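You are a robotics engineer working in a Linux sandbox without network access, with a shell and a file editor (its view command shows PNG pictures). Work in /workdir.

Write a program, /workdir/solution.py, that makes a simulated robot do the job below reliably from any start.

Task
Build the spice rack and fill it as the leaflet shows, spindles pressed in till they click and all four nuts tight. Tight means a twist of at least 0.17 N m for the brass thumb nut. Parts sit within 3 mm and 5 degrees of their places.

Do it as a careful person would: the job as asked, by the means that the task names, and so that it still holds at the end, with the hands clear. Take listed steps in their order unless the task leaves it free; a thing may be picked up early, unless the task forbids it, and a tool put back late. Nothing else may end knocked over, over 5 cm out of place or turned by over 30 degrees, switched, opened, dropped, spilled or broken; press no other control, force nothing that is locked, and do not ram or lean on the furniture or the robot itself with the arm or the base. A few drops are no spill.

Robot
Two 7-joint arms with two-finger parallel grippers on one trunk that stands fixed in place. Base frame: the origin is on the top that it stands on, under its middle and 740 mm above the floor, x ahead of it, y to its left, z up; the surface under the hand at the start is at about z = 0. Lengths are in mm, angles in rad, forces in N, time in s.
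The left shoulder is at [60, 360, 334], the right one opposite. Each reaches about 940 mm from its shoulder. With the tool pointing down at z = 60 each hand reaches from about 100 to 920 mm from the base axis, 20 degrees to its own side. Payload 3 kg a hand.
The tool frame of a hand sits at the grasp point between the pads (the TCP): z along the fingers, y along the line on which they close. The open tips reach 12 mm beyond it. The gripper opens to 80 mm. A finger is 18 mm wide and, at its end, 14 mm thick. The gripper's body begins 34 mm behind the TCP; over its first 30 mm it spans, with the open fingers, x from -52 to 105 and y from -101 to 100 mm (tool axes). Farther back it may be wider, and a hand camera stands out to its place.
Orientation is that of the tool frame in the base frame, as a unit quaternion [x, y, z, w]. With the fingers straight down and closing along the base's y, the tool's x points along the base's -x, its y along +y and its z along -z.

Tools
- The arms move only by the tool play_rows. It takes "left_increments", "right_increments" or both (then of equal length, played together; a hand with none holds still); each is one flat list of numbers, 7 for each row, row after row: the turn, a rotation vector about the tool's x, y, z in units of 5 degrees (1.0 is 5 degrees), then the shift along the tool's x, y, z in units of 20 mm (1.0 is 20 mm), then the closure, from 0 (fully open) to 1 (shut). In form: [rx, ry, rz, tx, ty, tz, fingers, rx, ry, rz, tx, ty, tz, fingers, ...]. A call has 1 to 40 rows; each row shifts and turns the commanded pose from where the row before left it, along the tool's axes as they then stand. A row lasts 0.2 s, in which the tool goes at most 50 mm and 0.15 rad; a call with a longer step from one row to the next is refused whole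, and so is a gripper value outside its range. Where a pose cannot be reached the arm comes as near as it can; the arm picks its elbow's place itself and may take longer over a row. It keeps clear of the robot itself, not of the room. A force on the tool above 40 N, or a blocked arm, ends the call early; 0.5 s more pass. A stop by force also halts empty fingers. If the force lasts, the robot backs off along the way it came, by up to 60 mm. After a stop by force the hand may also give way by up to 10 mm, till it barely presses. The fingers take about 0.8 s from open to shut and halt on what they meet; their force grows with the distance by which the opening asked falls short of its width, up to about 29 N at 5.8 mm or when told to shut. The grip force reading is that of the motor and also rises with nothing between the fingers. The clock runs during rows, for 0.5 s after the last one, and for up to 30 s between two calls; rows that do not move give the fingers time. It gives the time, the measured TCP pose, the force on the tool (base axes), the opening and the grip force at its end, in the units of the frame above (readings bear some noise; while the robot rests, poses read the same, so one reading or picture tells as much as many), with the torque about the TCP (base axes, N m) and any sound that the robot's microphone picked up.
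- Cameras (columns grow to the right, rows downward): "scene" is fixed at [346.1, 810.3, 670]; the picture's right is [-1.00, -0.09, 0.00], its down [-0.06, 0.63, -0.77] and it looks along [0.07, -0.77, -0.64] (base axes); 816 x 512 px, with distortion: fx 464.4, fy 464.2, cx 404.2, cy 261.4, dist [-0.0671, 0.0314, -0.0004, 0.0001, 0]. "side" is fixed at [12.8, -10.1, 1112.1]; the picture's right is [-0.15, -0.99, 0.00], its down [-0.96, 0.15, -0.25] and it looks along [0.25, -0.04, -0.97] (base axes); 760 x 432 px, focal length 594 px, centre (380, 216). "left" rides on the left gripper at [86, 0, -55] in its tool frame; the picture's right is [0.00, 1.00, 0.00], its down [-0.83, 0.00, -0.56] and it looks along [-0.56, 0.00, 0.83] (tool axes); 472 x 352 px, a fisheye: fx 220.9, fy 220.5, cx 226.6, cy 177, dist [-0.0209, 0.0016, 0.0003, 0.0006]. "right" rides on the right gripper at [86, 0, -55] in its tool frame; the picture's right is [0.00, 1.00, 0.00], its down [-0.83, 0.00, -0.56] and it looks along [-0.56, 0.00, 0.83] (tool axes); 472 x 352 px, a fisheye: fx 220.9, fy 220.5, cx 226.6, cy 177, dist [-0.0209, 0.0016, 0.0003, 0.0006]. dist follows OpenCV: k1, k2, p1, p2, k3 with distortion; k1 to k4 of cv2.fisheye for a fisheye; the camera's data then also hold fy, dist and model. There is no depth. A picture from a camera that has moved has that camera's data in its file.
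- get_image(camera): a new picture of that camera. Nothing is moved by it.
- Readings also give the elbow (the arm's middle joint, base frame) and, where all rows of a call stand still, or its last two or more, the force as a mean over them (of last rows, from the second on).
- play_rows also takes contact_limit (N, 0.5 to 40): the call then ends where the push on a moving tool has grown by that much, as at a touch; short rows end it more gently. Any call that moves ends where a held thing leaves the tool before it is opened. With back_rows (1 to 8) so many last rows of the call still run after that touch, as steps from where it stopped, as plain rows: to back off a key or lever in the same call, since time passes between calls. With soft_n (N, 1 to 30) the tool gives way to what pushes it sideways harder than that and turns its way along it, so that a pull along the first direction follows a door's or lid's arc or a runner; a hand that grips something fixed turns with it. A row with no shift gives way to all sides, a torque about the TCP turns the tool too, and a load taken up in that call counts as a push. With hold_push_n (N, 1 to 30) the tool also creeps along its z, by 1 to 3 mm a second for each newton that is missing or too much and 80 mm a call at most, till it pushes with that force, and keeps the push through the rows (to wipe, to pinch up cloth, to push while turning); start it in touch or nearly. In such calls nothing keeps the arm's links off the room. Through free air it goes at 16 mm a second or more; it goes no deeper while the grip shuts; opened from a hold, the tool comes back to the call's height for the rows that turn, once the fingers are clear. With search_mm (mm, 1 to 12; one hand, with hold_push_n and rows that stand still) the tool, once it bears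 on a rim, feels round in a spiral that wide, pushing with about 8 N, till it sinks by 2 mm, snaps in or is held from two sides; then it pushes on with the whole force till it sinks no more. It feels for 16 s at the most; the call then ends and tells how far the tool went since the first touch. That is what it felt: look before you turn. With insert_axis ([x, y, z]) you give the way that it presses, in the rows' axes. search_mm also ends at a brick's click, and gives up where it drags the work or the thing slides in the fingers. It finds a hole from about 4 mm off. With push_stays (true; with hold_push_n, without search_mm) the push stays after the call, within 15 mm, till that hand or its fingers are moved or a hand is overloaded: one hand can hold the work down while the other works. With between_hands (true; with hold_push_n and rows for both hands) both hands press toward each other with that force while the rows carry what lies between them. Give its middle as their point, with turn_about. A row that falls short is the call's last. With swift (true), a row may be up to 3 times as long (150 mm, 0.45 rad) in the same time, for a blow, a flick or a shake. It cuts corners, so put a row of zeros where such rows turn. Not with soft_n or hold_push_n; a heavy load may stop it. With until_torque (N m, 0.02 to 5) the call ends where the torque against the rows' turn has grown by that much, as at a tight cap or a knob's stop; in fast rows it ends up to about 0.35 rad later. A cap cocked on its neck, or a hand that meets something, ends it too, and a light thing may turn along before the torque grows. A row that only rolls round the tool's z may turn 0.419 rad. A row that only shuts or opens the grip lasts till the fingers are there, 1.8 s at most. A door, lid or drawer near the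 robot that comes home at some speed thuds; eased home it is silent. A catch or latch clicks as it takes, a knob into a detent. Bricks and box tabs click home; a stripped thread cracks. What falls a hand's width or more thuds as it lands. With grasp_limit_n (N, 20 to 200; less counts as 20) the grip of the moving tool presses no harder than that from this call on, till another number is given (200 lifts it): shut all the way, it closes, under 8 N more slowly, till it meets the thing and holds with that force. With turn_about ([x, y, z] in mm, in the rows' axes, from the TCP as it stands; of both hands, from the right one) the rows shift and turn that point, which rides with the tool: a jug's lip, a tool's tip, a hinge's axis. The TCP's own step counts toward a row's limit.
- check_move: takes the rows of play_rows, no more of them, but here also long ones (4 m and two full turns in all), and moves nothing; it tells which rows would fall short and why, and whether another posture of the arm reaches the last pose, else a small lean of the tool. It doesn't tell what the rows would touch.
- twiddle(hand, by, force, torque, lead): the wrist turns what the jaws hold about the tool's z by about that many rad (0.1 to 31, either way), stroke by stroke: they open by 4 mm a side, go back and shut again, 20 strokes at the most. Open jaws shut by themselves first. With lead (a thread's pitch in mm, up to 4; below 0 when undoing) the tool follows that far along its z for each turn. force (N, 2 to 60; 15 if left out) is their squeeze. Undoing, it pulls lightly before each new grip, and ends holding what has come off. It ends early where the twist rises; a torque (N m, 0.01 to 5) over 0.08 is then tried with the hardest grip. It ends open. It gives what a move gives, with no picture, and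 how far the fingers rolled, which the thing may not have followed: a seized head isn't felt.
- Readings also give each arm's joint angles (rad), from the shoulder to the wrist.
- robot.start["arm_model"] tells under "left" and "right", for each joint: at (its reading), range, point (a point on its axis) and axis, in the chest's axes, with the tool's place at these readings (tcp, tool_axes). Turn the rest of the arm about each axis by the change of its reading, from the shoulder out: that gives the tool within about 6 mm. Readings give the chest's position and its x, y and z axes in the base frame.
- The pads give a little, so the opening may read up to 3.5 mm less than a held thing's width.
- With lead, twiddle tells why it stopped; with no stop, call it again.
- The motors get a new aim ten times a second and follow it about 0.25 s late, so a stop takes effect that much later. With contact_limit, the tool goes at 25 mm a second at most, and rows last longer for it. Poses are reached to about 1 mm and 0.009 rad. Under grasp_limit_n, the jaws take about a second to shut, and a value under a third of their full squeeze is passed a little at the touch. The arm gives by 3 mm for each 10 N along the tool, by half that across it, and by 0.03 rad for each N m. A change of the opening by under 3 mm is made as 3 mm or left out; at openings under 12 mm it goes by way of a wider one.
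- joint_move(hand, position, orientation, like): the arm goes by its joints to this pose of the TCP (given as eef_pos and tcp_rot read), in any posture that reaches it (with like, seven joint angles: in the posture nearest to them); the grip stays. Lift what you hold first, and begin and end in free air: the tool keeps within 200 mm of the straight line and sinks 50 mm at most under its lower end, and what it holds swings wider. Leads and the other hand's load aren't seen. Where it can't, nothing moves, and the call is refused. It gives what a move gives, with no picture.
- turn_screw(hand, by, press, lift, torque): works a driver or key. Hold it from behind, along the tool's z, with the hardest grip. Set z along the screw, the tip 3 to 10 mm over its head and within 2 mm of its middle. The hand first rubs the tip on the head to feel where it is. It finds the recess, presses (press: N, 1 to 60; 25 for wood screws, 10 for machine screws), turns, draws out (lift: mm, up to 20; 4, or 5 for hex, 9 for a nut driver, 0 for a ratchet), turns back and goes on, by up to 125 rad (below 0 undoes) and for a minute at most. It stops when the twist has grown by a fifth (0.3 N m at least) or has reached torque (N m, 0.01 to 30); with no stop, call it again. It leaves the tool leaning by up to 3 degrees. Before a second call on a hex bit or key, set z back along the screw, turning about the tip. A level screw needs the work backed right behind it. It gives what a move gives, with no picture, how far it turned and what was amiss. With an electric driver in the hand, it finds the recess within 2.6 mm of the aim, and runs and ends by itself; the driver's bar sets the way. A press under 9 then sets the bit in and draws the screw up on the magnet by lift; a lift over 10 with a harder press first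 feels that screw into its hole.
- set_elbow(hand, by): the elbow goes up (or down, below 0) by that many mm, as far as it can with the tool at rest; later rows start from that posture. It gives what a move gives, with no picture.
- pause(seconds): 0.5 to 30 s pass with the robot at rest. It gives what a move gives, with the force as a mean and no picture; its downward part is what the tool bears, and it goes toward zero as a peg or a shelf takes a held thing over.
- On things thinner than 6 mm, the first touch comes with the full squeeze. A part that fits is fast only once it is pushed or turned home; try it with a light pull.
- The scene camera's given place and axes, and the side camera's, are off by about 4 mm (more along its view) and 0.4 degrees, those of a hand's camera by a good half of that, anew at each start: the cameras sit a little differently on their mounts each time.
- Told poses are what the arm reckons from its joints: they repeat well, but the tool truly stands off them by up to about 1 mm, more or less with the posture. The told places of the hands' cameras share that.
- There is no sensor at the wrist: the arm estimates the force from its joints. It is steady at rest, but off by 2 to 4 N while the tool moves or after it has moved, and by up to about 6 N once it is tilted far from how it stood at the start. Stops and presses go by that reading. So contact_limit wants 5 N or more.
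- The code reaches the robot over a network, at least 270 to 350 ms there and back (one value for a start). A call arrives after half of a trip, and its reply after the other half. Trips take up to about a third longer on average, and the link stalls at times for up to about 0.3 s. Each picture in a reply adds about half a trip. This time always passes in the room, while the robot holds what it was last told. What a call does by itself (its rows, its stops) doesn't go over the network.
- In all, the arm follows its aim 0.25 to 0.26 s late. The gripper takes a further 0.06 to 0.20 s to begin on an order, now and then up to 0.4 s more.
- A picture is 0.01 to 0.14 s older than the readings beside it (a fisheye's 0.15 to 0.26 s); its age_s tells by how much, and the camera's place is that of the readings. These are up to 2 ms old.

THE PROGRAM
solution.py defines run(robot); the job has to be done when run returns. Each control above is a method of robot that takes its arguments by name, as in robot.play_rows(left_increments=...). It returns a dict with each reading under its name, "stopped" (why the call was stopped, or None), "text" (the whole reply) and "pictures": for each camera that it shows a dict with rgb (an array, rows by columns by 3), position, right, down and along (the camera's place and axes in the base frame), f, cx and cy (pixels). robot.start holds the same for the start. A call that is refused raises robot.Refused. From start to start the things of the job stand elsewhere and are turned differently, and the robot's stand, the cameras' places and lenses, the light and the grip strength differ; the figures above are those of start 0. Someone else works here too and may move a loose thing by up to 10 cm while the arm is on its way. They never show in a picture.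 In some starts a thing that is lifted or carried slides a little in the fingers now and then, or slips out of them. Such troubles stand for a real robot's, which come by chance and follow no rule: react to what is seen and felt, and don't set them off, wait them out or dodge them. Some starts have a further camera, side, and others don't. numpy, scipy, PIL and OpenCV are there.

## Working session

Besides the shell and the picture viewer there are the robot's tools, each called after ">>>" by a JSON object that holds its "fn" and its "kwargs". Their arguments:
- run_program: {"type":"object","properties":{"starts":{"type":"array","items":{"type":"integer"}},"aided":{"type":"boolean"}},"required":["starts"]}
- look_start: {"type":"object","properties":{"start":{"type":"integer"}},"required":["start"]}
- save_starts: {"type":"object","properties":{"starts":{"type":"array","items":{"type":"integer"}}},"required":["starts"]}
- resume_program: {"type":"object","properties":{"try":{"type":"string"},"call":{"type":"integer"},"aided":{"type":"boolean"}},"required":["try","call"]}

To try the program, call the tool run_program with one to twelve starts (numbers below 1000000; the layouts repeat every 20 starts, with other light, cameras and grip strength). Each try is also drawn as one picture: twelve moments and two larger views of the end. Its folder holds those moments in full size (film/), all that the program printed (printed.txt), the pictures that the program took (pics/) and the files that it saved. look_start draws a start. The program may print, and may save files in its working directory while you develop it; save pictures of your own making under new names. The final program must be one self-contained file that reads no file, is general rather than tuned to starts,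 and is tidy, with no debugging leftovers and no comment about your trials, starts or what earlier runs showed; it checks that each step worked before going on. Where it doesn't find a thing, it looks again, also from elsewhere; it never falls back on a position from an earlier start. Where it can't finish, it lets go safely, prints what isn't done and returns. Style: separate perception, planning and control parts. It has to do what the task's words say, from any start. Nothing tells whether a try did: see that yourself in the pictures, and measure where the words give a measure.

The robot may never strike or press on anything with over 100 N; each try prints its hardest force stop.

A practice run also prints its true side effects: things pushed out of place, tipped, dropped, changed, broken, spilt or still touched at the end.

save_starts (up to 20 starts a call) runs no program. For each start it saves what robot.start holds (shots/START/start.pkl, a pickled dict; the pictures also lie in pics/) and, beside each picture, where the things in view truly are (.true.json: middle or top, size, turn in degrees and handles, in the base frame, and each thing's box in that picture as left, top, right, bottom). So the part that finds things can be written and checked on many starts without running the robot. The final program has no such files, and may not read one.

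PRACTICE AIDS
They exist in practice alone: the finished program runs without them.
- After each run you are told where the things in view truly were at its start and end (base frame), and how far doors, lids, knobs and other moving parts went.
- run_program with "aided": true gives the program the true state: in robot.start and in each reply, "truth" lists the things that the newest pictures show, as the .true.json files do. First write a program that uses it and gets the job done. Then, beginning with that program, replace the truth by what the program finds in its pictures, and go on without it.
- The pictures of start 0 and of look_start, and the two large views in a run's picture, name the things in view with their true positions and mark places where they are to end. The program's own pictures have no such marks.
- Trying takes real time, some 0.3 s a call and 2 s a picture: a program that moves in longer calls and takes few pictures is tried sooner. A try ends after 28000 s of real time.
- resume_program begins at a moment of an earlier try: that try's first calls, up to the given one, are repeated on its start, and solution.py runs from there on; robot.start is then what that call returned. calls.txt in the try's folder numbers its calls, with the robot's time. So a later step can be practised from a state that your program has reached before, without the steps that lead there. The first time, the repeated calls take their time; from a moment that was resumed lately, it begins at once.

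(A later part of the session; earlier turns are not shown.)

>>> {"fn": "run_program", "kwargs": {"starts": [205,206,207,208,209,210,211,212,213,214,215,216]}}

```text
start 205: the program ran to its end; ended at 3064 s after 1177 calls; force stops 0; side effects: none; picture: runs/050_start205/film.png
truly, at the start (base frame, mm): rack shelf board middle [304.0, -175.0, 45.0], turned 91.0 degrees; end board middle [219.0, 65.0, 25.0], turned -4.0 degrees; end board middle [211.0, -658.0, 25.0], turned 65.0 degrees; bored rail middle [169.0, 200.0, 5.0], turned 2.0 degrees; grooved rail middle [463.0, 222.0, 5.0], turned -10.0 degrees; back board middle [365.0, -500.0, 46.0], turned 16.0 degrees; paprika jar middle [435.0, -293.0, 46.0], turned 48.0 degrees; turmeric jar middle [454.0, 82.0, 46.0], turned -27.0 degrees; oregano jar middle [196.0, -395.0, 46.0], turned -108.0 degrees; pepper jar middle [483.0, -92.0, 46.0], turned 116.0 degrees; gallery spindle middle [304.0, -467.0, 40.0], turned -74.0 degrees; gallery spindle middle [352.0, -454.0, 40.0], turned -74.0 degrees; gallery spindle middle [400.0, -440.0, 40.0], turned -74.0 degrees; brass thumb nut middle [326.0, 96.0, 9.0], turned 74.0 degrees; brass thumb nut middle [368.0, 42.0, 9.0], turned 121.0 degrees; brass thumb nut middle [64.0, 112.0, 9.0], turned 78.0 degrees
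truly, at the end (base frame, mm): rack shelf board middle [326.0, -128.0, 45.0], turned 89.0 degrees; end board middle [329.0, -1.0, 43.0], turned 89.0 degrees; end board middle [324.0, -255.0, 43.0], turned 89.0 degrees; bored rail middle [364.0, -129.0, 73.0], turned 89.0 degrees; grooved rail middle [288.0, -128.0, 73.0], turned -91.0 degrees; back board middle [288.0, -128.0, 42.0], turned 89.0 degrees; paprika jar middle [325.0, -212.0, 56.0], turned 91.0 degrees; turmeric jar middle [326.0, -156.0, 56.0], turned 173.0 degrees; oregano jar middle [327.0, -100.0, 56.0], turned 176.0 degrees; pepper jar middle [327.0, -45.0, 56.0], turned 41.0 degrees; gallery spindle middle [365.0, -73.0, 42.0], turned 120.0 degrees; gallery spindle middle [364.0, -129.0, 42.0], turned -41.0 degrees; gallery spindle middle [363.0, -185.0, 42.0], turned -30.0 degrees; brass thumb nut middle [287.0, -214.0, 87.0], turned 2.0 degrees; brass thumb nut middle [290.0, -1.0, 86.0], turned 125.0 degrees; brass thumb nut middle [362.0, -256.0, 86.0], turned -128.0 degrees
[632] GAVE UP nut: not found: nut
The rack is built and filled.
calls 1177 sim 3064 real 2858 cpu 499

start 206: the program ran to its end; ended at 2417 s after 853 calls; force stops 0; side effects: none; picture: runs/050_start206/film.png
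truly, at the start (base frame, mm): rack shelf board middle [351.0, 148.0, 45.0], turned 98.0 degrees; end board middle [202.0, 270.0, 25.0], turned 106.0 degrees; end board middle [112.0, 62.0, 25.0], turned -44.0 degrees; bored rail middle [305.0, 568.0, 5.0], turned 4.0 degrees; grooved rail middle [95.0, 490.0, 5.0], turned 178.0 degrees; back board middle [406.0, -135.0, 46.0], turned 22.0 degrees; paprika jar middle [156.0, -236.0, 46.0], turned -146.0 degrees; turmeric jar middle [440.0, 426.0, 46.0], turned 176.0 degrees; oregano jar middle [479.0, -257.0, 46.0], turned -76.0 degrees; pepper jar middle [70.0, -135.0, 46.0], turned -69.0 degrees; gallery spindle middle [342.0, -109.0, 40.0], turned -68.0 degrees; gallery spindle middle [389.0, -91.0, 40.0], turned -68.0 degrees; gallery spindle middle [435.0, -72.0, 40.0], turned -68.0 degrees; brass thumb nut middle [160.0, 416.0, 9.0], turned 154.0 degrees; brass thumb nut middle [136.0, 546.0, 9.0], turned -29.0 degrees; brass thumb nut middle [452.0, 236.0, 9.0], turned -140.0 degrees
truly, at the end (base frame, mm): rack shelf board middle [347.0, 138.0, 45.0], turned 92.0 degrees; end board middle [342.0, 265.0, 43.0], turned -88.0 degrees; end board middle [352.0, 11.0, 43.0], turned -88.0 degrees; bored rail middle [385.0, 139.0, 73.0], turned -88.0 degrees; grooved rail middle [309.0, 136.0, 73.0], turned 92.0 degrees; back board middle [309.0, 136.0, 42.0], turned -88.0 degrees; paprika jar middle [350.0, 54.0, 56.0], turned 142.0 degrees; turmeric jar middle [348.0, 109.0, 56.0], turned 104.0 degrees; oregano jar middle [345.0, 165.0, 56.0], turned 32.0 degrees; pepper jar middle [343.0, 222.0, 56.0], turned -51.0 degrees; gallery spindle middle [383.0, 195.0, 42.0], turned -59.0 degrees; gallery spindle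 middle [387.0, 83.0, 42.0], turned -59.0 degrees; gallery spindle middle [385.0, 139.0, 42.0], turned -61.0 degrees; brass thumb nut middle [380.0, 266.0, 86.0], turned 100.0 degrees; brass thumb nut middle [314.0, 9.0, 86.0], turned -137.0 degrees; brass thumb nut middle [390.0, 12.0, 86.0], turned -35.0 degrees
The rack is built and filled.
calls 853 sim 2417 real 2309 cpu 296

start 207: the program ran to its end; ended at 2096 s after 707 calls; force stops 0; side effects: none; picture: runs/050_start207/film.png
truly, at the start (base frame, mm): rack shelf board middle [269.0, 144.0, 45.0], turned -92.0 degrees; end board middle [380.0, 255.0, 25.0], turned -144.0 degrees; end board middle [98.0, 85.0, 25.0], turned -44.0 degrees; bored rail middle [526.0, 432.0, 5.0], turned 16.0 degrees; grooved rail middle [334.0, 575.0, 5.0], turned 170.0 degrees; back board middle [414.0, -118.0, 46.0], turned 30.0 degrees; paprika jar middle [318.0, -274.0, 46.0], turned 84.0 degrees; turmeric jar middle [521.0, 327.0, 46.0], turned 127.0 degrees; oregano jar middle [509.0, -246.0, 46.0], turned 140.0 degrees; pepper jar middle [215.0, -160.0, 46.0], turned 116.0 degrees; gallery spindle middle [347.0, -101.0, 40.0], turned -60.0 degrees; gallery spindle middle [390.0, -76.0, 40.0], turned -60.0 degrees; gallery spindle middle [434.0, -51.0, 40.0], turned -60.0 degrees; brass thumb nut middle [172.0, 240.0, 9.0], turned -52.0 degrees; brass thumb nut middle [321.0, 427.0, 9.0], turned 14.0 degrees; brass thumb nut middle [381.0, 107.0, 9.0], turned 127.0 degrees
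truly, at the end (base frame, mm): rack shelf board middle [284.0, 100.0, 45.0], turned -97.0 degrees; end board middle [298.0, 226.0, 43.0], turned -96.0 degrees; end board middle [269.0, -26.0, 43.0], turned -96.0 degrees; bored rail middle [246.0, 104.0, 73.0], turned -96.0 degrees; grooved rail middle [322.0, 96.0, 73.0], turned 84.0 degrees; back board middle [322.0, 95.0, 42.0], turned -96.0 degrees; paprika jar middle [294.0, 183.0, 56.0], turned 137.0 degrees; turmeric jar middle [287.0, 128.0, 56.0], turned -74.0 degrees; oregano jar middle [280.0, 72.0, 56.0], turned 179.0 degrees; pepper jar middle [275.0, 16.0, 56.0], turned 155.0 degrees; gallery spindle middle [240.0, 48.0, 42.0], turned -141.0 degrees; gallery spindle middle [246.0, 104.0, 42.0], turned -36.0 degrees; gallery spindle middle [253.0, 160.0, 42.0], turned -37.0 degrees; brass thumb nut middle [173.0, 330.0, 9.0], turned -66.0 degrees; brass thumb nut middle [232.0, -22.0, 86.0], turned -5.0 degrees; brass thumb nut middle [336.0, 222.0, 86.0], turned 18.0 degrees
[600] GAVE UP nut: a pose was out of reach of the left arm
The rack is built and filled.
calls 707 sim 2095 real 2107 cpu 303

start 208: the program ran to its end; ended at 3102 s after 1148 calls; force stops 0; side effects: none; picture: runs/050_start208/film.png
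truly, at the start (base frame, mm): rack shelf board middle [307.0, -143.0, 45.0], turned -97.0 degrees; end board middle [177.0, -103.0, 25.0], turned 133.0 degrees; end board middle [247.0, -399.0, 25.0], turned 165.0 degrees; bored rail middle [268.0, 168.0, 5.0], turned 2.0 degrees; grooved rail middle [310.0, 317.0, 5.0], turned 172.0 degrees; back board middle [428.0, -478.0, 46.0], turned 12.0 degrees; paprika jar middle [102.0, -618.0, 46.0], turned 56.0 degrees; turmeric jar middle [437.0, -91.0, 46.0], turned 157.0 degrees; oregano jar middle [185.0, -528.0, 46.0], turned 84.0 degrees; pepper jar middle [348.0, -350.0, 46.0], turned 70.0 degrees; gallery spindle middle [369.0, -441.0, 40.0], turned -78.0 degrees; gallery spindle middle [418.0, -431.0, 40.0], turned -78.0 degrees; gallery spindle middle [467.0, -421.0, 40.0], turned -78.0 degrees; brass thumb nut middle [315.0, 58.0, 9.0], turned 27.0 degrees; brass thumb nut middle [359.0, 104.0, 9.0], turned 11.0 degrees; brass thumb nut middle [259.0, 89.0, 9.0], turned 72.0 degrees
truly, at the end (base frame, mm): rack shelf board middle [318.0, -126.0, 45.0], turned -93.0 degrees; end board middle [312.0, -253.0, 43.0], turned 87.0 degrees; end board middle [325.0, 0.0, 43.0], turned 87.0 degrees; bored rail middle [281.0, -124.0, 73.0], turned -93.0 degrees; grooved rail middle [356.0, -128.0, 73.0], turned -93.0 degrees; back board middle [356.0, -129.0, 42.0], turned 87.0 degrees; paprika jar middle [323.0, -43.0, 56.0], turned 133.0 degrees; turmeric jar middle [320.0, -99.0, 56.0], turned 109.0 degrees; oregano jar middle [316.0, -154.0, 56.0], turned 165.0 degrees; pepper jar middle [315.0, -210.0, 56.0], turned 125.0 degrees; gallery spindle middle [278.0, -180.0, 42.0], turned 105.0 degrees; gallery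 spindle middle [280.0, -125.0, 42.0], turned -50.0 degrees; gallery spindle middle [283.0, -69.0, 42.0], turned -33.0 degrees; brass thumb nut middle [274.0, -251.0, 86.0], turned 68.0 degrees; brass thumb nut middle [350.0, -255.0, 86.0], turned -5.0 degrees; brass thumb nut middle [363.0, -2.0, 86.0], turned 38.0 degrees
The rack is built and filled.
calls 1148 sim 3102 real 2753 cpu 406

start 209: the program ran to its end; ended at 4322 s after 1755 calls; force stops 1, the hardest at 40 N; side effects: none; picture: runs/050_start209/film.png
truly, at the start (base frame, mm): rack shelf board middle [279.0, -217.0, 45.0], turned -84.0 degrees; end board middle [420.0, -272.0, 25.0], turned -71.0 degrees; end board middle [407.0, -405.0, 25.0], turned 160.0 degrees; bored rail middle [291.0, 142.0, 5.0], turned -12.0 degrees; grooved rail middle [410.0, 270.0, 5.0], turned 174.0 degrees; back board middle [297.0, -568.0, 46.0], turned -10.0 degrees; paprika jar middle [122.0, -681.0, 46.0], turned -152.0 degrees; turmeric jar middle [221.0, -16.0, 46.0], turned -37.0 degrees; oregano jar middle [91.0, -507.0, 46.0], turned 34.0 degrees; pepper jar middle [289.0, -430.0, 46.0], turned 149.0 degrees; gallery spindle middle [256.0, -512.0, 40.0], turned -100.0 degrees; gallery spindle middle [306.0, -521.0, 40.0], turned -100.0 degrees; gallery spindle middle [355.0, -530.0, 40.0], turned -100.0 degrees; brass thumb nut middle [145.0, -123.0, 9.0], turned 28.0 degrees; brass thumb nut middle [509.0, -7.0, 9.0], turned 35.0 degrees; brass thumb nut middle [55.0, 98.0, 9.0], turned -72.0 degrees
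truly, at the end (base frame, mm): rack shelf board middle [326.0, -226.0, 45.0], turned -89.0 degrees; end board middle [328.0, -353.0, 43.0], turned 91.0 degrees; end board middle [324.0, -99.0, 43.0], turned -89.0 degrees; bored rail middle [288.0, -227.0, 73.0], turned 91.0 degrees; grooved rail middle [364.0, -226.0, 73.0], turned 91.0 degrees; back board middle [364.0, -226.0, 42.0], turned 91.0 degrees; paprika jar middle [325.0, -142.0, 56.0], turned -76.0 degrees; turmeric jar middle [326.0, -197.0, 56.0], turned 103.0 degrees; oregano jar middle [326.0, -254.0, 56.0], turned 69.0 degrees; pepper jar middle [328.0, -309.0, 56.0], turned 73.0 degrees; gallery spindle middle [289.0, -283.0, 42.0], turned 20.0 degrees; gallery spindle middle [288.0, -227.0, 42.0], turned -131.0 degrees; gallery spindle middle [287.0, -171.0, 42.0], turned -175.0 degrees; brass thumb nut middle [286.0, -100.0, 86.0], turned -5.0 degrees; brass thumb nut middle [362.0, -98.0, 86.0], turned 24.0 degrees; brass thumb nut middle [366.0, -352.0, 86.0], turned -8.0 degrees
The rack is built and filled.
calls 1755 sim 4322 real 3619 cpu 683

start 210: the program ran to its end; ended at 2098 s after 685 calls; force stops 0; side effects: none; picture: runs/050_start210/film.png
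truly, at the start (base frame, mm): rack shelf board middle [244.0, -202.0, 45.0], turned 169.0 degrees; end board middle [339.0, -61.0, 25.0], turned -95.0 degrees; end board middle [401.0, -347.0, 25.0], turned 92.0 degrees; bored rail middle [492.0, 29.0, 5.0], turned -92.0 degrees; grooved rail middle [394.0, 120.0, 5.0], turned 81.0 degrees; back board middle [408.0, -490.0, 46.0], turned 0.0 degrees; paprika jar middle [344.0, -657.0, 46.0], turned 138.0 degrees; turmeric jar middle [361.0, 337.0, 46.0], turned -4.0 degrees; oregano jar middle [198.0, -405.0, 46.0], turned 152.0 degrees; pepper jar middle [184.0, -547.0, 46.0], turned 105.0 degrees; gallery spindle middle [358.0, -442.0, 40.0], turned -90.0 degrees; gallery spindle middle [408.0, -442.0, 40.0], turned -90.0 degrees; gallery spindle middle [458.0, -442.0, 40.0], turned -90.0 degrees; brass thumb nut middle [162.0, -7.0, 9.0], turned 60.0 degrees; brass thumb nut middle [219.0, 1.0, 9.0], turned -15.0 degrees; brass thumb nut middle [220.0, 90.0, 9.0], turned -18.0 degrees
truly, at the end (base frame, mm): rack shelf board middle [311.0, -171.0, 45.0], turned 149.0 degrees; end board middle [420.0, -237.0, 43.0], turned -31.0 degrees; end board middle [202.0, -105.0, 43.0], turned -31.0 degrees; bored rail middle [331.0, -139.0, 73.0], turned -31.0 degrees; grooved rail middle [291.0, -203.0, 73.0], turned -31.0 degrees; back board middle [291.0, -203.0, 42.0], turned -31.0 degrees; paprika jar middle [382.0, -214.0, 56.0], turned 28.0 degrees; turmeric jar middle [335.0, -185.0, 56.0], turned 130.0 degrees; oregano jar middle [287.0, -156.0, 56.0], turned 75.0 degrees; pepper jar middle [239.0, -127.0, 56.0], turned -92.0 degrees; gallery spindle middle [283.0, -109.0, 42.0], turned -33.0 degrees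; gallery spindle middle [331.0, -138.0, 42.0], turned -33.0 degrees; gallery spindle middle [379.0, -167.0, 42.0], turned -62.0 degrees; brass thumb nut middle [222.0, -73.0, 86.0], turned 157.0 degrees; brass thumb nut middle [183.0, -138.0, 86.0], turned -92.0 degrees; brass thumb nut middle [439.0, -204.0, 86.0], turned -121.0 degrees
The rack is built and filled.
calls 685 sim 2098 real 1981 cpu 199

start 211: the program ran to its end; ended at 2216 s after 744 calls; force stops 0; side effects: none; picture: runs/050_start211/film.png
truly, at the start (base frame, mm): rack shelf board middle [187.0, 107.0, 45.0], turned -6.0 degrees; end board middle [226.0, 303.0, 25.0], turned 103.0 degrees; end board middle [374.0, -78.0, 25.0], turned 112.0 degrees; bored rail middle [475.0, 397.0, 5.0], turned 3.0 degrees; grooved rail middle [345.0, 503.0, 5.0], turned -23.0 degrees; back board middle [358.0, -224.0, 46.0], turned -12.0 degrees; paprika jar middle [221.0, -19.0, 46.0], turned 47.0 degrees; turmeric jar middle [327.0, 298.0, 46.0], turned -154.0 degrees; oregano jar middle [193.0, -337.0, 46.0], turned -147.0 degrees; pepper jar middle [197.0, -218.0, 46.0], turned -155.0 degrees; gallery spindle middle [319.0, -167.0, 40.0], turned -102.0 degrees; gallery spindle middle [368.0, -177.0, 40.0], turned -102.0 degrees; gallery spindle middle [417.0, -187.0, 40.0], turned -102.0 degrees; brass thumb nut middle [194.0, 364.0, 9.0], turned -47.0 degrees; brass thumb nut middle [522.0, 456.0, 9.0], turned -61.0 degrees; brass thumb nut middle [281.0, 377.0, 9.0], turned 173.0 degrees
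truly, at the end (base frame, mm): rack shelf board middle [305.0, 85.0, 45.0], turned -60.0 degrees; end board middle [241.0, 194.0, 43.0], turned -60.0 degrees; end board middle [369.0, -25.0, 43.0], turned 120.0 degrees; bored rail middle [273.0, 65.0, 73.0], turned -60.0 degrees; grooved rail middle [338.0, 104.0, 73.0], turned -60.0 degrees; back board middle [338.0, 104.0, 42.0], turned 120.0 degrees; paprika jar middle [263.0, 158.0, 56.0], turned 17.0 degrees; turmeric jar middle [291.0, 110.0, 56.0], turned -109.0 degrees; oregano jar middle [319.0, 61.0, 56.0], turned 168.0 degrees; pepper jar middle [348.0, 13.0, 56.0], turned 52.0 degrees; gallery spindle middle [301.0, 17.0, 42.0], turned -90.0 degrees; gallery spindle middle [272.0, 66.0, 42.0], turned -47.0 degrees; gallery spindle middle [244.0, 114.0, 42.0], turned -90.0 degrees; brass thumb nut middle [402.0, -6.0, 86.0], turned -144.0 degrees; brass thumb nut middle [208.0, 175.0, 86.0], turned 78.0 degrees; brass thumb nut middle [274.0, 214.0, 86.0], turned 40.0 degrees
The rack is built and filled.
calls 744 sim 2216 real 2083 cpu 225

start 212: the program ran to its end; ended at 2011 s after 654 calls; force stops 0; side effects: none; picture: runs/050_start212/film.png
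truly, at the start (base frame, mm): rack shelf board middle [288.0, 40.0, 45.0], turned -90.0 degrees; end board middle [285.0, 238.0, 25.0], turned -117.0 degrees; end board middle [420.0, -11.0, 25.0], turned -97.0 degrees; bored rail middle [340.0, 399.0, 5.0], turned -2.0 degrees; grooved rail middle [337.0, 510.0, 5.0], turned -17.0 degrees; back board middle [379.0, -265.0, 46.0], turned 33.0 degrees; paprika jar middle [211.0, -249.0, 46.0], turned -89.0 degrees; turmeric jar middle [121.0, 91.0, 46.0], turned -156.0 degrees; oregano jar middle [193.0, -418.0, 46.0], turned -134.0 degrees; pepper jar middle [433.0, 103.0, 46.0], turned -3.0 degrees; gallery spindle middle [311.0, -252.0, 40.0], turned -57.0 degrees; gallery spindle middle [353.0, -225.0, 40.0], turned -57.0 degrees; gallery spindle middle [395.0, -197.0, 40.0], turned -57.0 degrees; brass thumb nut middle [395.0, 181.0, 9.0], turned -48.0 degrees; brass thumb nut middle [78.0, 229.0, 9.0], turned -154.0 degrees; brass thumb nut middle [281.0, 344.0, 9.0], turned 15.0 degrees
truly, at the end (base frame, mm): rack shelf board middle [286.0, 41.0, 45.0], turned -93.0 degrees; end board middle [279.0, -86.0, 43.0], turned -93.0 degrees; end board middle [291.0, 167.0, 43.0], turned 87.0 degrees; bored rail middle [247.0, 42.0, 73.0], turned -93.0 degrees; grooved rail middle [323.0, 39.0, 73.0], turned -93.0 degrees; back board middle [324.0, 38.0, 42.0], turned 87.0 degrees; paprika jar middle [290.0, 125.0, 56.0], turned -134.0 degrees; turmeric jar middle [286.0, 69.0, 56.0], turned -98.0 degrees; oregano jar middle [284.0, 13.0, 56.0], turned 163.0 degrees; pepper jar middle [281.0, -43.0, 56.0], turned -125.0 degrees; gallery spindle middle [248.0, 42.0, 42.0], turned -90.0 degrees; gallery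 spindle middle [245.0, -13.0, 42.0], turned -63.0 degrees; gallery spindle middle [250.0, 98.0, 42.0], turned -18.0 degrees; brass thumb nut middle [318.0, -88.0, 86.0], turned -125.0 degrees; brass thumb nut middle [254.0, 169.0, 86.0], turned -57.0 degrees; brass thumb nut middle [329.0, 166.0, 86.0], turned 36.0 degrees
The rack is built and filled.
calls 654 sim 2011 real 1901 cpu 186

start 213: the program ran to its end; ended at 3004 s after 1109 calls; force stops 0; side effects: none; picture: runs/050_start213/film.png
truly, at the start (base frame, mm): rack shelf board middle [310.0, -141.0, 45.0], turned 162.0 degrees; end board middle [345.0, 13.0, 25.0], turned -159.0 degrees; end board middle [193.0, -333.0, 25.0], turned -17.0 degrees; bored rail middle [275.0, 210.0, 5.0], turned -4.0 degrees; grooved rail middle [418.0, 317.0, 5.0], turned -166.0 degrees; back board middle [452.0, -464.0, 46.0], turned 12.0 degrees; paprika jar middle [222.0, -640.0, 46.0], turned -38.0 degrees; turmeric jar middle [473.0, 41.0, 46.0], turned -22.0 degrees; oregano jar middle [228.0, -431.0, 46.0], turned -14.0 degrees; pepper jar middle [376.0, -322.0, 46.0], turned 114.0 degrees; gallery spindle middle [393.0, -427.0, 40.0], turned -78.0 degrees; gallery spindle middle [442.0, -417.0, 40.0], turned -78.0 degrees; gallery spindle middle [491.0, -407.0, 40.0], turned -78.0 degrees; brass thumb nut middle [270.0, 131.0, 9.0], turned -102.0 degrees; brass thumb nut middle [289.0, 73.0, 9.0], turned 81.0 degrees; brass thumb nut middle [202.0, 106.0, 9.0], turned -59.0 degrees
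truly, at the end (base frame, mm): rack shelf board middle [308.0, -138.0, 45.0], turned 159.0 degrees; end board middle [189.0, -93.0, 43.0], turned 159.0 degrees; end board middle [427.0, -183.0, 43.0], turned 159.0 degrees; bored rail middle [321.0, -103.0, 73.0], turned -21.0 degrees; grooved rail middle [295.0, -174.0, 73.0], turned 159.0 degrees; back board middle [295.0, -174.0, 42.0], turned 159.0 degrees; paprika jar middle [387.0, -168.0, 56.0], turned 61.0 degrees; turmeric jar middle [334.0, -149.0, 56.0], turned -88.0 degrees; oregano jar middle [281.0, -128.0, 56.0], turned -95.0 degrees; pepper jar middle [336.0, 35.0, 46.0], turned 130.0 degrees; gallery spindle middle [269.0, -83.0, 42.0], turned -5.0 degrees; gallery spindle middle [321.0, -103.0, 42.0], turned -36.0 degrees; gallery spindle middle [374.0, -123.0, 42.0], turned -36.0 degrees; brass thumb nut middle [176.0, -129.0, 86.0], turned 89.0 degrees; brass thumb nut middle [221.0, -107.0, 19.0], turned -79.0 degrees; brass thumb nut middle [440.0, -148.0, 86.0], turned 2.0 degrees
[788] GAVE UP nut: no hand gets the nut to its place
[1101] GAVE UP black jar: the black jar did not go in
The rack is built and filled.
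calls 1109 sim 3004 real 3909 cpu 1355

start 214: the program ran to its end; ended at 2708 s after 984 calls; force stops 0; side effects: none; picture: runs/050_start214/film.png
truly, at the start (base frame, mm): rack shelf board middle [287.0, 133.0, 45.0], turned -88.0 degrees; end board middle [224.0, 382.0, 25.0], turned 151.0 degrees; end board middle [95.0, -144.0, 25.0], turned -111.0 degrees; bored rail middle [461.0, 465.0, 5.0], turned 8.0 degrees; grooved rail middle [201.0, 576.0, 5.0], turned -173.0 degrees; back board middle [415.0, -176.0, 46.0], turned -5.0 degrees; paprika jar middle [320.0, -268.0, 46.0], turned -124.0 degrees; turmeric jar middle [381.0, 93.0, 46.0], turned -168.0 degrees; oregano jar middle [184.0, -275.0, 46.0], turned 50.0 degrees; pepper jar middle [120.0, 112.0, 46.0], turned -1.0 degrees; gallery spindle middle [370.0, -123.0, 40.0], turned -95.0 degrees; gallery spindle middle [419.0, -128.0, 40.0], turned -95.0 degrees; gallery spindle middle [469.0, -133.0, 40.0], turned -95.0 degrees; brass thumb nut middle [326.0, 397.0, 9.0], turned 79.0 degrees; brass thumb nut middle [174.0, 70.0, 9.0], turned -130.0 degrees; brass thumb nut middle [430.0, 260.0, 9.0], turned 17.0 degrees
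truly, at the end (base frame, mm): rack shelf board middle [279.0, 67.0, 45.0], turned -89.0 degrees; end board middle [277.0, 194.0, 43.0], turned -89.0 degrees; end board middle [280.0, -60.0, 43.0], turned -89.0 degrees; bored rail middle [241.0, 66.0, 73.0], turned 91.0 degrees; grooved rail middle [317.0, 67.0, 73.0], turned -89.0 degrees; back board middle [316.0, 67.0, 42.0], turned -89.0 degrees; paprika jar middle [278.0, 150.0, 56.0], turned -63.0 degrees; turmeric jar middle [278.0, 95.0, 56.0], turned -137.0 degrees; oregano jar middle [279.0, 38.0, 56.0], turned -71.0 degrees; pepper jar middle [279.0, -17.0, 56.0], turned -87.0 degrees; gallery spindle middle [241.0, 10.0, 42.0], turned -161.0 degrees; gallery spindle middle [241.0, 66.0, 42.0], turned -63.0 degrees; gallery spindle middle [240.0, 122.0, 42.0], turned -62.0 degrees; brass thumb nut middle [242.0, -61.0, 86.0], turned 163.0 degrees; brass thumb nut middle [318.0, -60.0, 86.0], turned -54.0 degrees; brass thumb nut middle [239.0, 193.0, 86.0], turned 107.0 degrees
The rack is built and filled.
calls 984 sim 2708 real 2233 cpu 214

start 215: the program ran to its end; ended at 2197 s after 755 calls; force stops 0; side effects: none; picture: runs/050_start215/film.png
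truly, at the start (base frame, mm): rack shelf board middle [314.0, 48.0, 45.0], turned -85.0 degrees; end board middle [168.0, 78.0, 25.0], turned -127.0 degrees; end board middle [415.0, -437.0, 25.0], turned 33.0 degrees; bored rail middle [314.0, 359.0, 5.0], turned 1.0 degrees; grooved rail middle [355.0, 424.0, 5.0], turned -170.0 degrees; back board middle [274.0, -297.0, 46.0], turned -21.0 degrees; paprika jar middle [472.0, -56.0, 46.0], turned 30.0 degrees; turmeric jar middle [467.0, 37.0, 46.0], turned -3.0 degrees; oregano jar middle [149.0, -43.0, 46.0], turned 149.0 degrees; pepper jar middle [286.0, -437.0, 46.0], turned 171.0 degrees; gallery spindle middle [244.0, -234.0, 40.0], turned -111.0 degrees; gallery spindle middle [291.0, -252.0, 40.0], turned -111.0 degrees; gallery spindle middle [338.0, -270.0, 40.0], turned -111.0 degrees; brass thumb nut middle [331.0, 285.0, 9.0], turned -131.0 degrees; brass thumb nut middle [475.0, 311.0, 9.0], turned -37.0 degrees; brass thumb nut middle [399.0, 305.0, 9.0], turned 170.0 degrees
truly, at the end (base frame, mm): rack shelf board middle [303.0, 49.0, 45.0], turned -91.0 degrees; end board middle [305.0, 176.0, 43.0], turned -91.0 degrees; end board middle [300.0, -77.0, 43.0], turned 89.0 degrees; bored rail middle [265.0, 50.0, 73.0], turned 89.0 degrees; grooved rail middle [341.0, 49.0, 73.0], turned 89.0 degrees; back board middle [341.0, 49.0, 42.0], turned 89.0 degrees; paprika jar middle [304.0, 134.0, 56.0], turned 59.0 degrees; turmeric jar middle [304.0, 77.0, 56.0], turned 40.0 degrees; oregano jar middle [302.0, 21.0, 56.0], turned 148.0 degrees; pepper jar middle [302.0, -35.0, 56.0], turned 5.0 degrees; gallery spindle middle [264.0, -6.0, 42.0], turned -44.0 degrees; gallery spindle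 middle [265.0, 50.0, 42.0], turned -177.0 degrees; gallery spindle middle [266.0, 106.0, 42.0], turned 91.0 degrees; brass thumb nut middle [343.0, 176.0, 86.0], turned 109.0 degrees; brass thumb nut middle [262.0, -77.0, 86.0], turned 173.0 degrees; brass thumb nut middle [267.0, 177.0, 86.0], turned -163.0 degrees
The rack is built and filled.
calls 755 sim 2197 real 1907 cpu 154

start 216: the program ran to its end; ended at 3300 s after 1315 calls; force stops 0; side effects: none; picture: runs/050_start216/film.png
truly, at the start (base frame, mm): rack shelf board middle [189.0, -192.0, 45.0], turned 163.0 degrees; end board middle [325.0, 95.0, 25.0], turned 104.0 degrees; end board middle [359.0, -327.0, 25.0], turned 76.0 degrees; bored rail middle [446.0, 154.0, 5.0], turned -2.0 degrees; grooved rail middle [280.0, 271.0, 5.0], turned -148.0 degrees; back board middle [377.0, -499.0, 46.0], turned -24.0 degrees; paprika jar middle [283.0, -600.0, 46.0], turned -57.0 degrees; turmeric jar middle [458.0, -242.0, 46.0], turned -64.0 degrees; oregano jar middle [214.0, -490.0, 46.0], turned -4.0 degrees; pepper jar middle [393.0, -98.0, 46.0], turned 110.0 degrees; gallery spindle middle [350.0, -435.0, 40.0], turned -114.0 degrees; gallery spindle middle [396.0, -455.0, 40.0], turned -114.0 degrees; gallery spindle middle [442.0, -475.0, 40.0], turned -114.0 degrees; brass thumb nut middle [468.0, -101.0, 9.0], turned 81.0 degrees; brass thumb nut middle [276.0, -17.0, 9.0], turned 4.0 degrees; brass thumb nut middle [210.0, -67.0, 9.0], turned 175.0 degrees
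truly, at the end (base frame, mm): rack shelf board middle [367.0, -102.0, 45.0], turned 85.0 degrees; end board middle [379.0, 25.0, 43.0], turned 85.0 degrees; end board middle [355.0, -228.0, 43.0], turned -95.0 degrees; bored rail middle [405.0, -105.0, 73.0], turned 85.0 degrees; grooved rail middle [329.0, -98.0, 73.0], turned -95.0 degrees; back board middle [329.0, -98.0, 42.0], turned -95.0 degrees; paprika jar middle [360.0, -185.0, 56.0], turned -3.0 degrees; turmeric jar middle [365.0, -129.0, 56.0], turned -97.0 degrees; oregano jar middle [370.0, -73.0, 56.0], turned -111.0 degrees; pepper jar middle [376.0, -18.0, 56.0], turned 135.0 degrees; gallery spindle middle [410.0, -49.0, 42.0], turned -65.0 degrees; gallery spindle middle [340.0, -395.0, 7.0], turned -121.0 degrees; gallery spindle middle [400.0, -161.0, 42.0], turned -152.0 degrees; brass thumb nut middle [341.0, 28.0, 86.0], turned -147.0 degrees; brass thumb nut middle [318.0, -224.0, 86.0], turned -91.0 degrees; brass thumb nut middle [393.0, -232.0, 86.0], turned -164.0 degrees
[465] GAVE UP spindle: there is no place for the spindle
[1034] GAVE UP nut: no hand gets the nut to its place
The rack is built and filled.
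calls 1315 sim 3300 real 2842 cpu 513
```

```bash
cd /workdir; ls; wc -l src/*.py
```

```text
__pycache__
bak
dev
pics
runs
shots
solution.py
src
start0
   147 src/a_geometry.py
   116 src/b_parts.py
   168 src/c0_cameras.py
   143 src/c1_fit.py
   458 src/c2_search.py
   163 src/d_kinematics.py
   183 src/e_planning.py
   635 src/f_grasps.py
   158 src/g_control.py
   573 src/h_job.py
  2744 total
```

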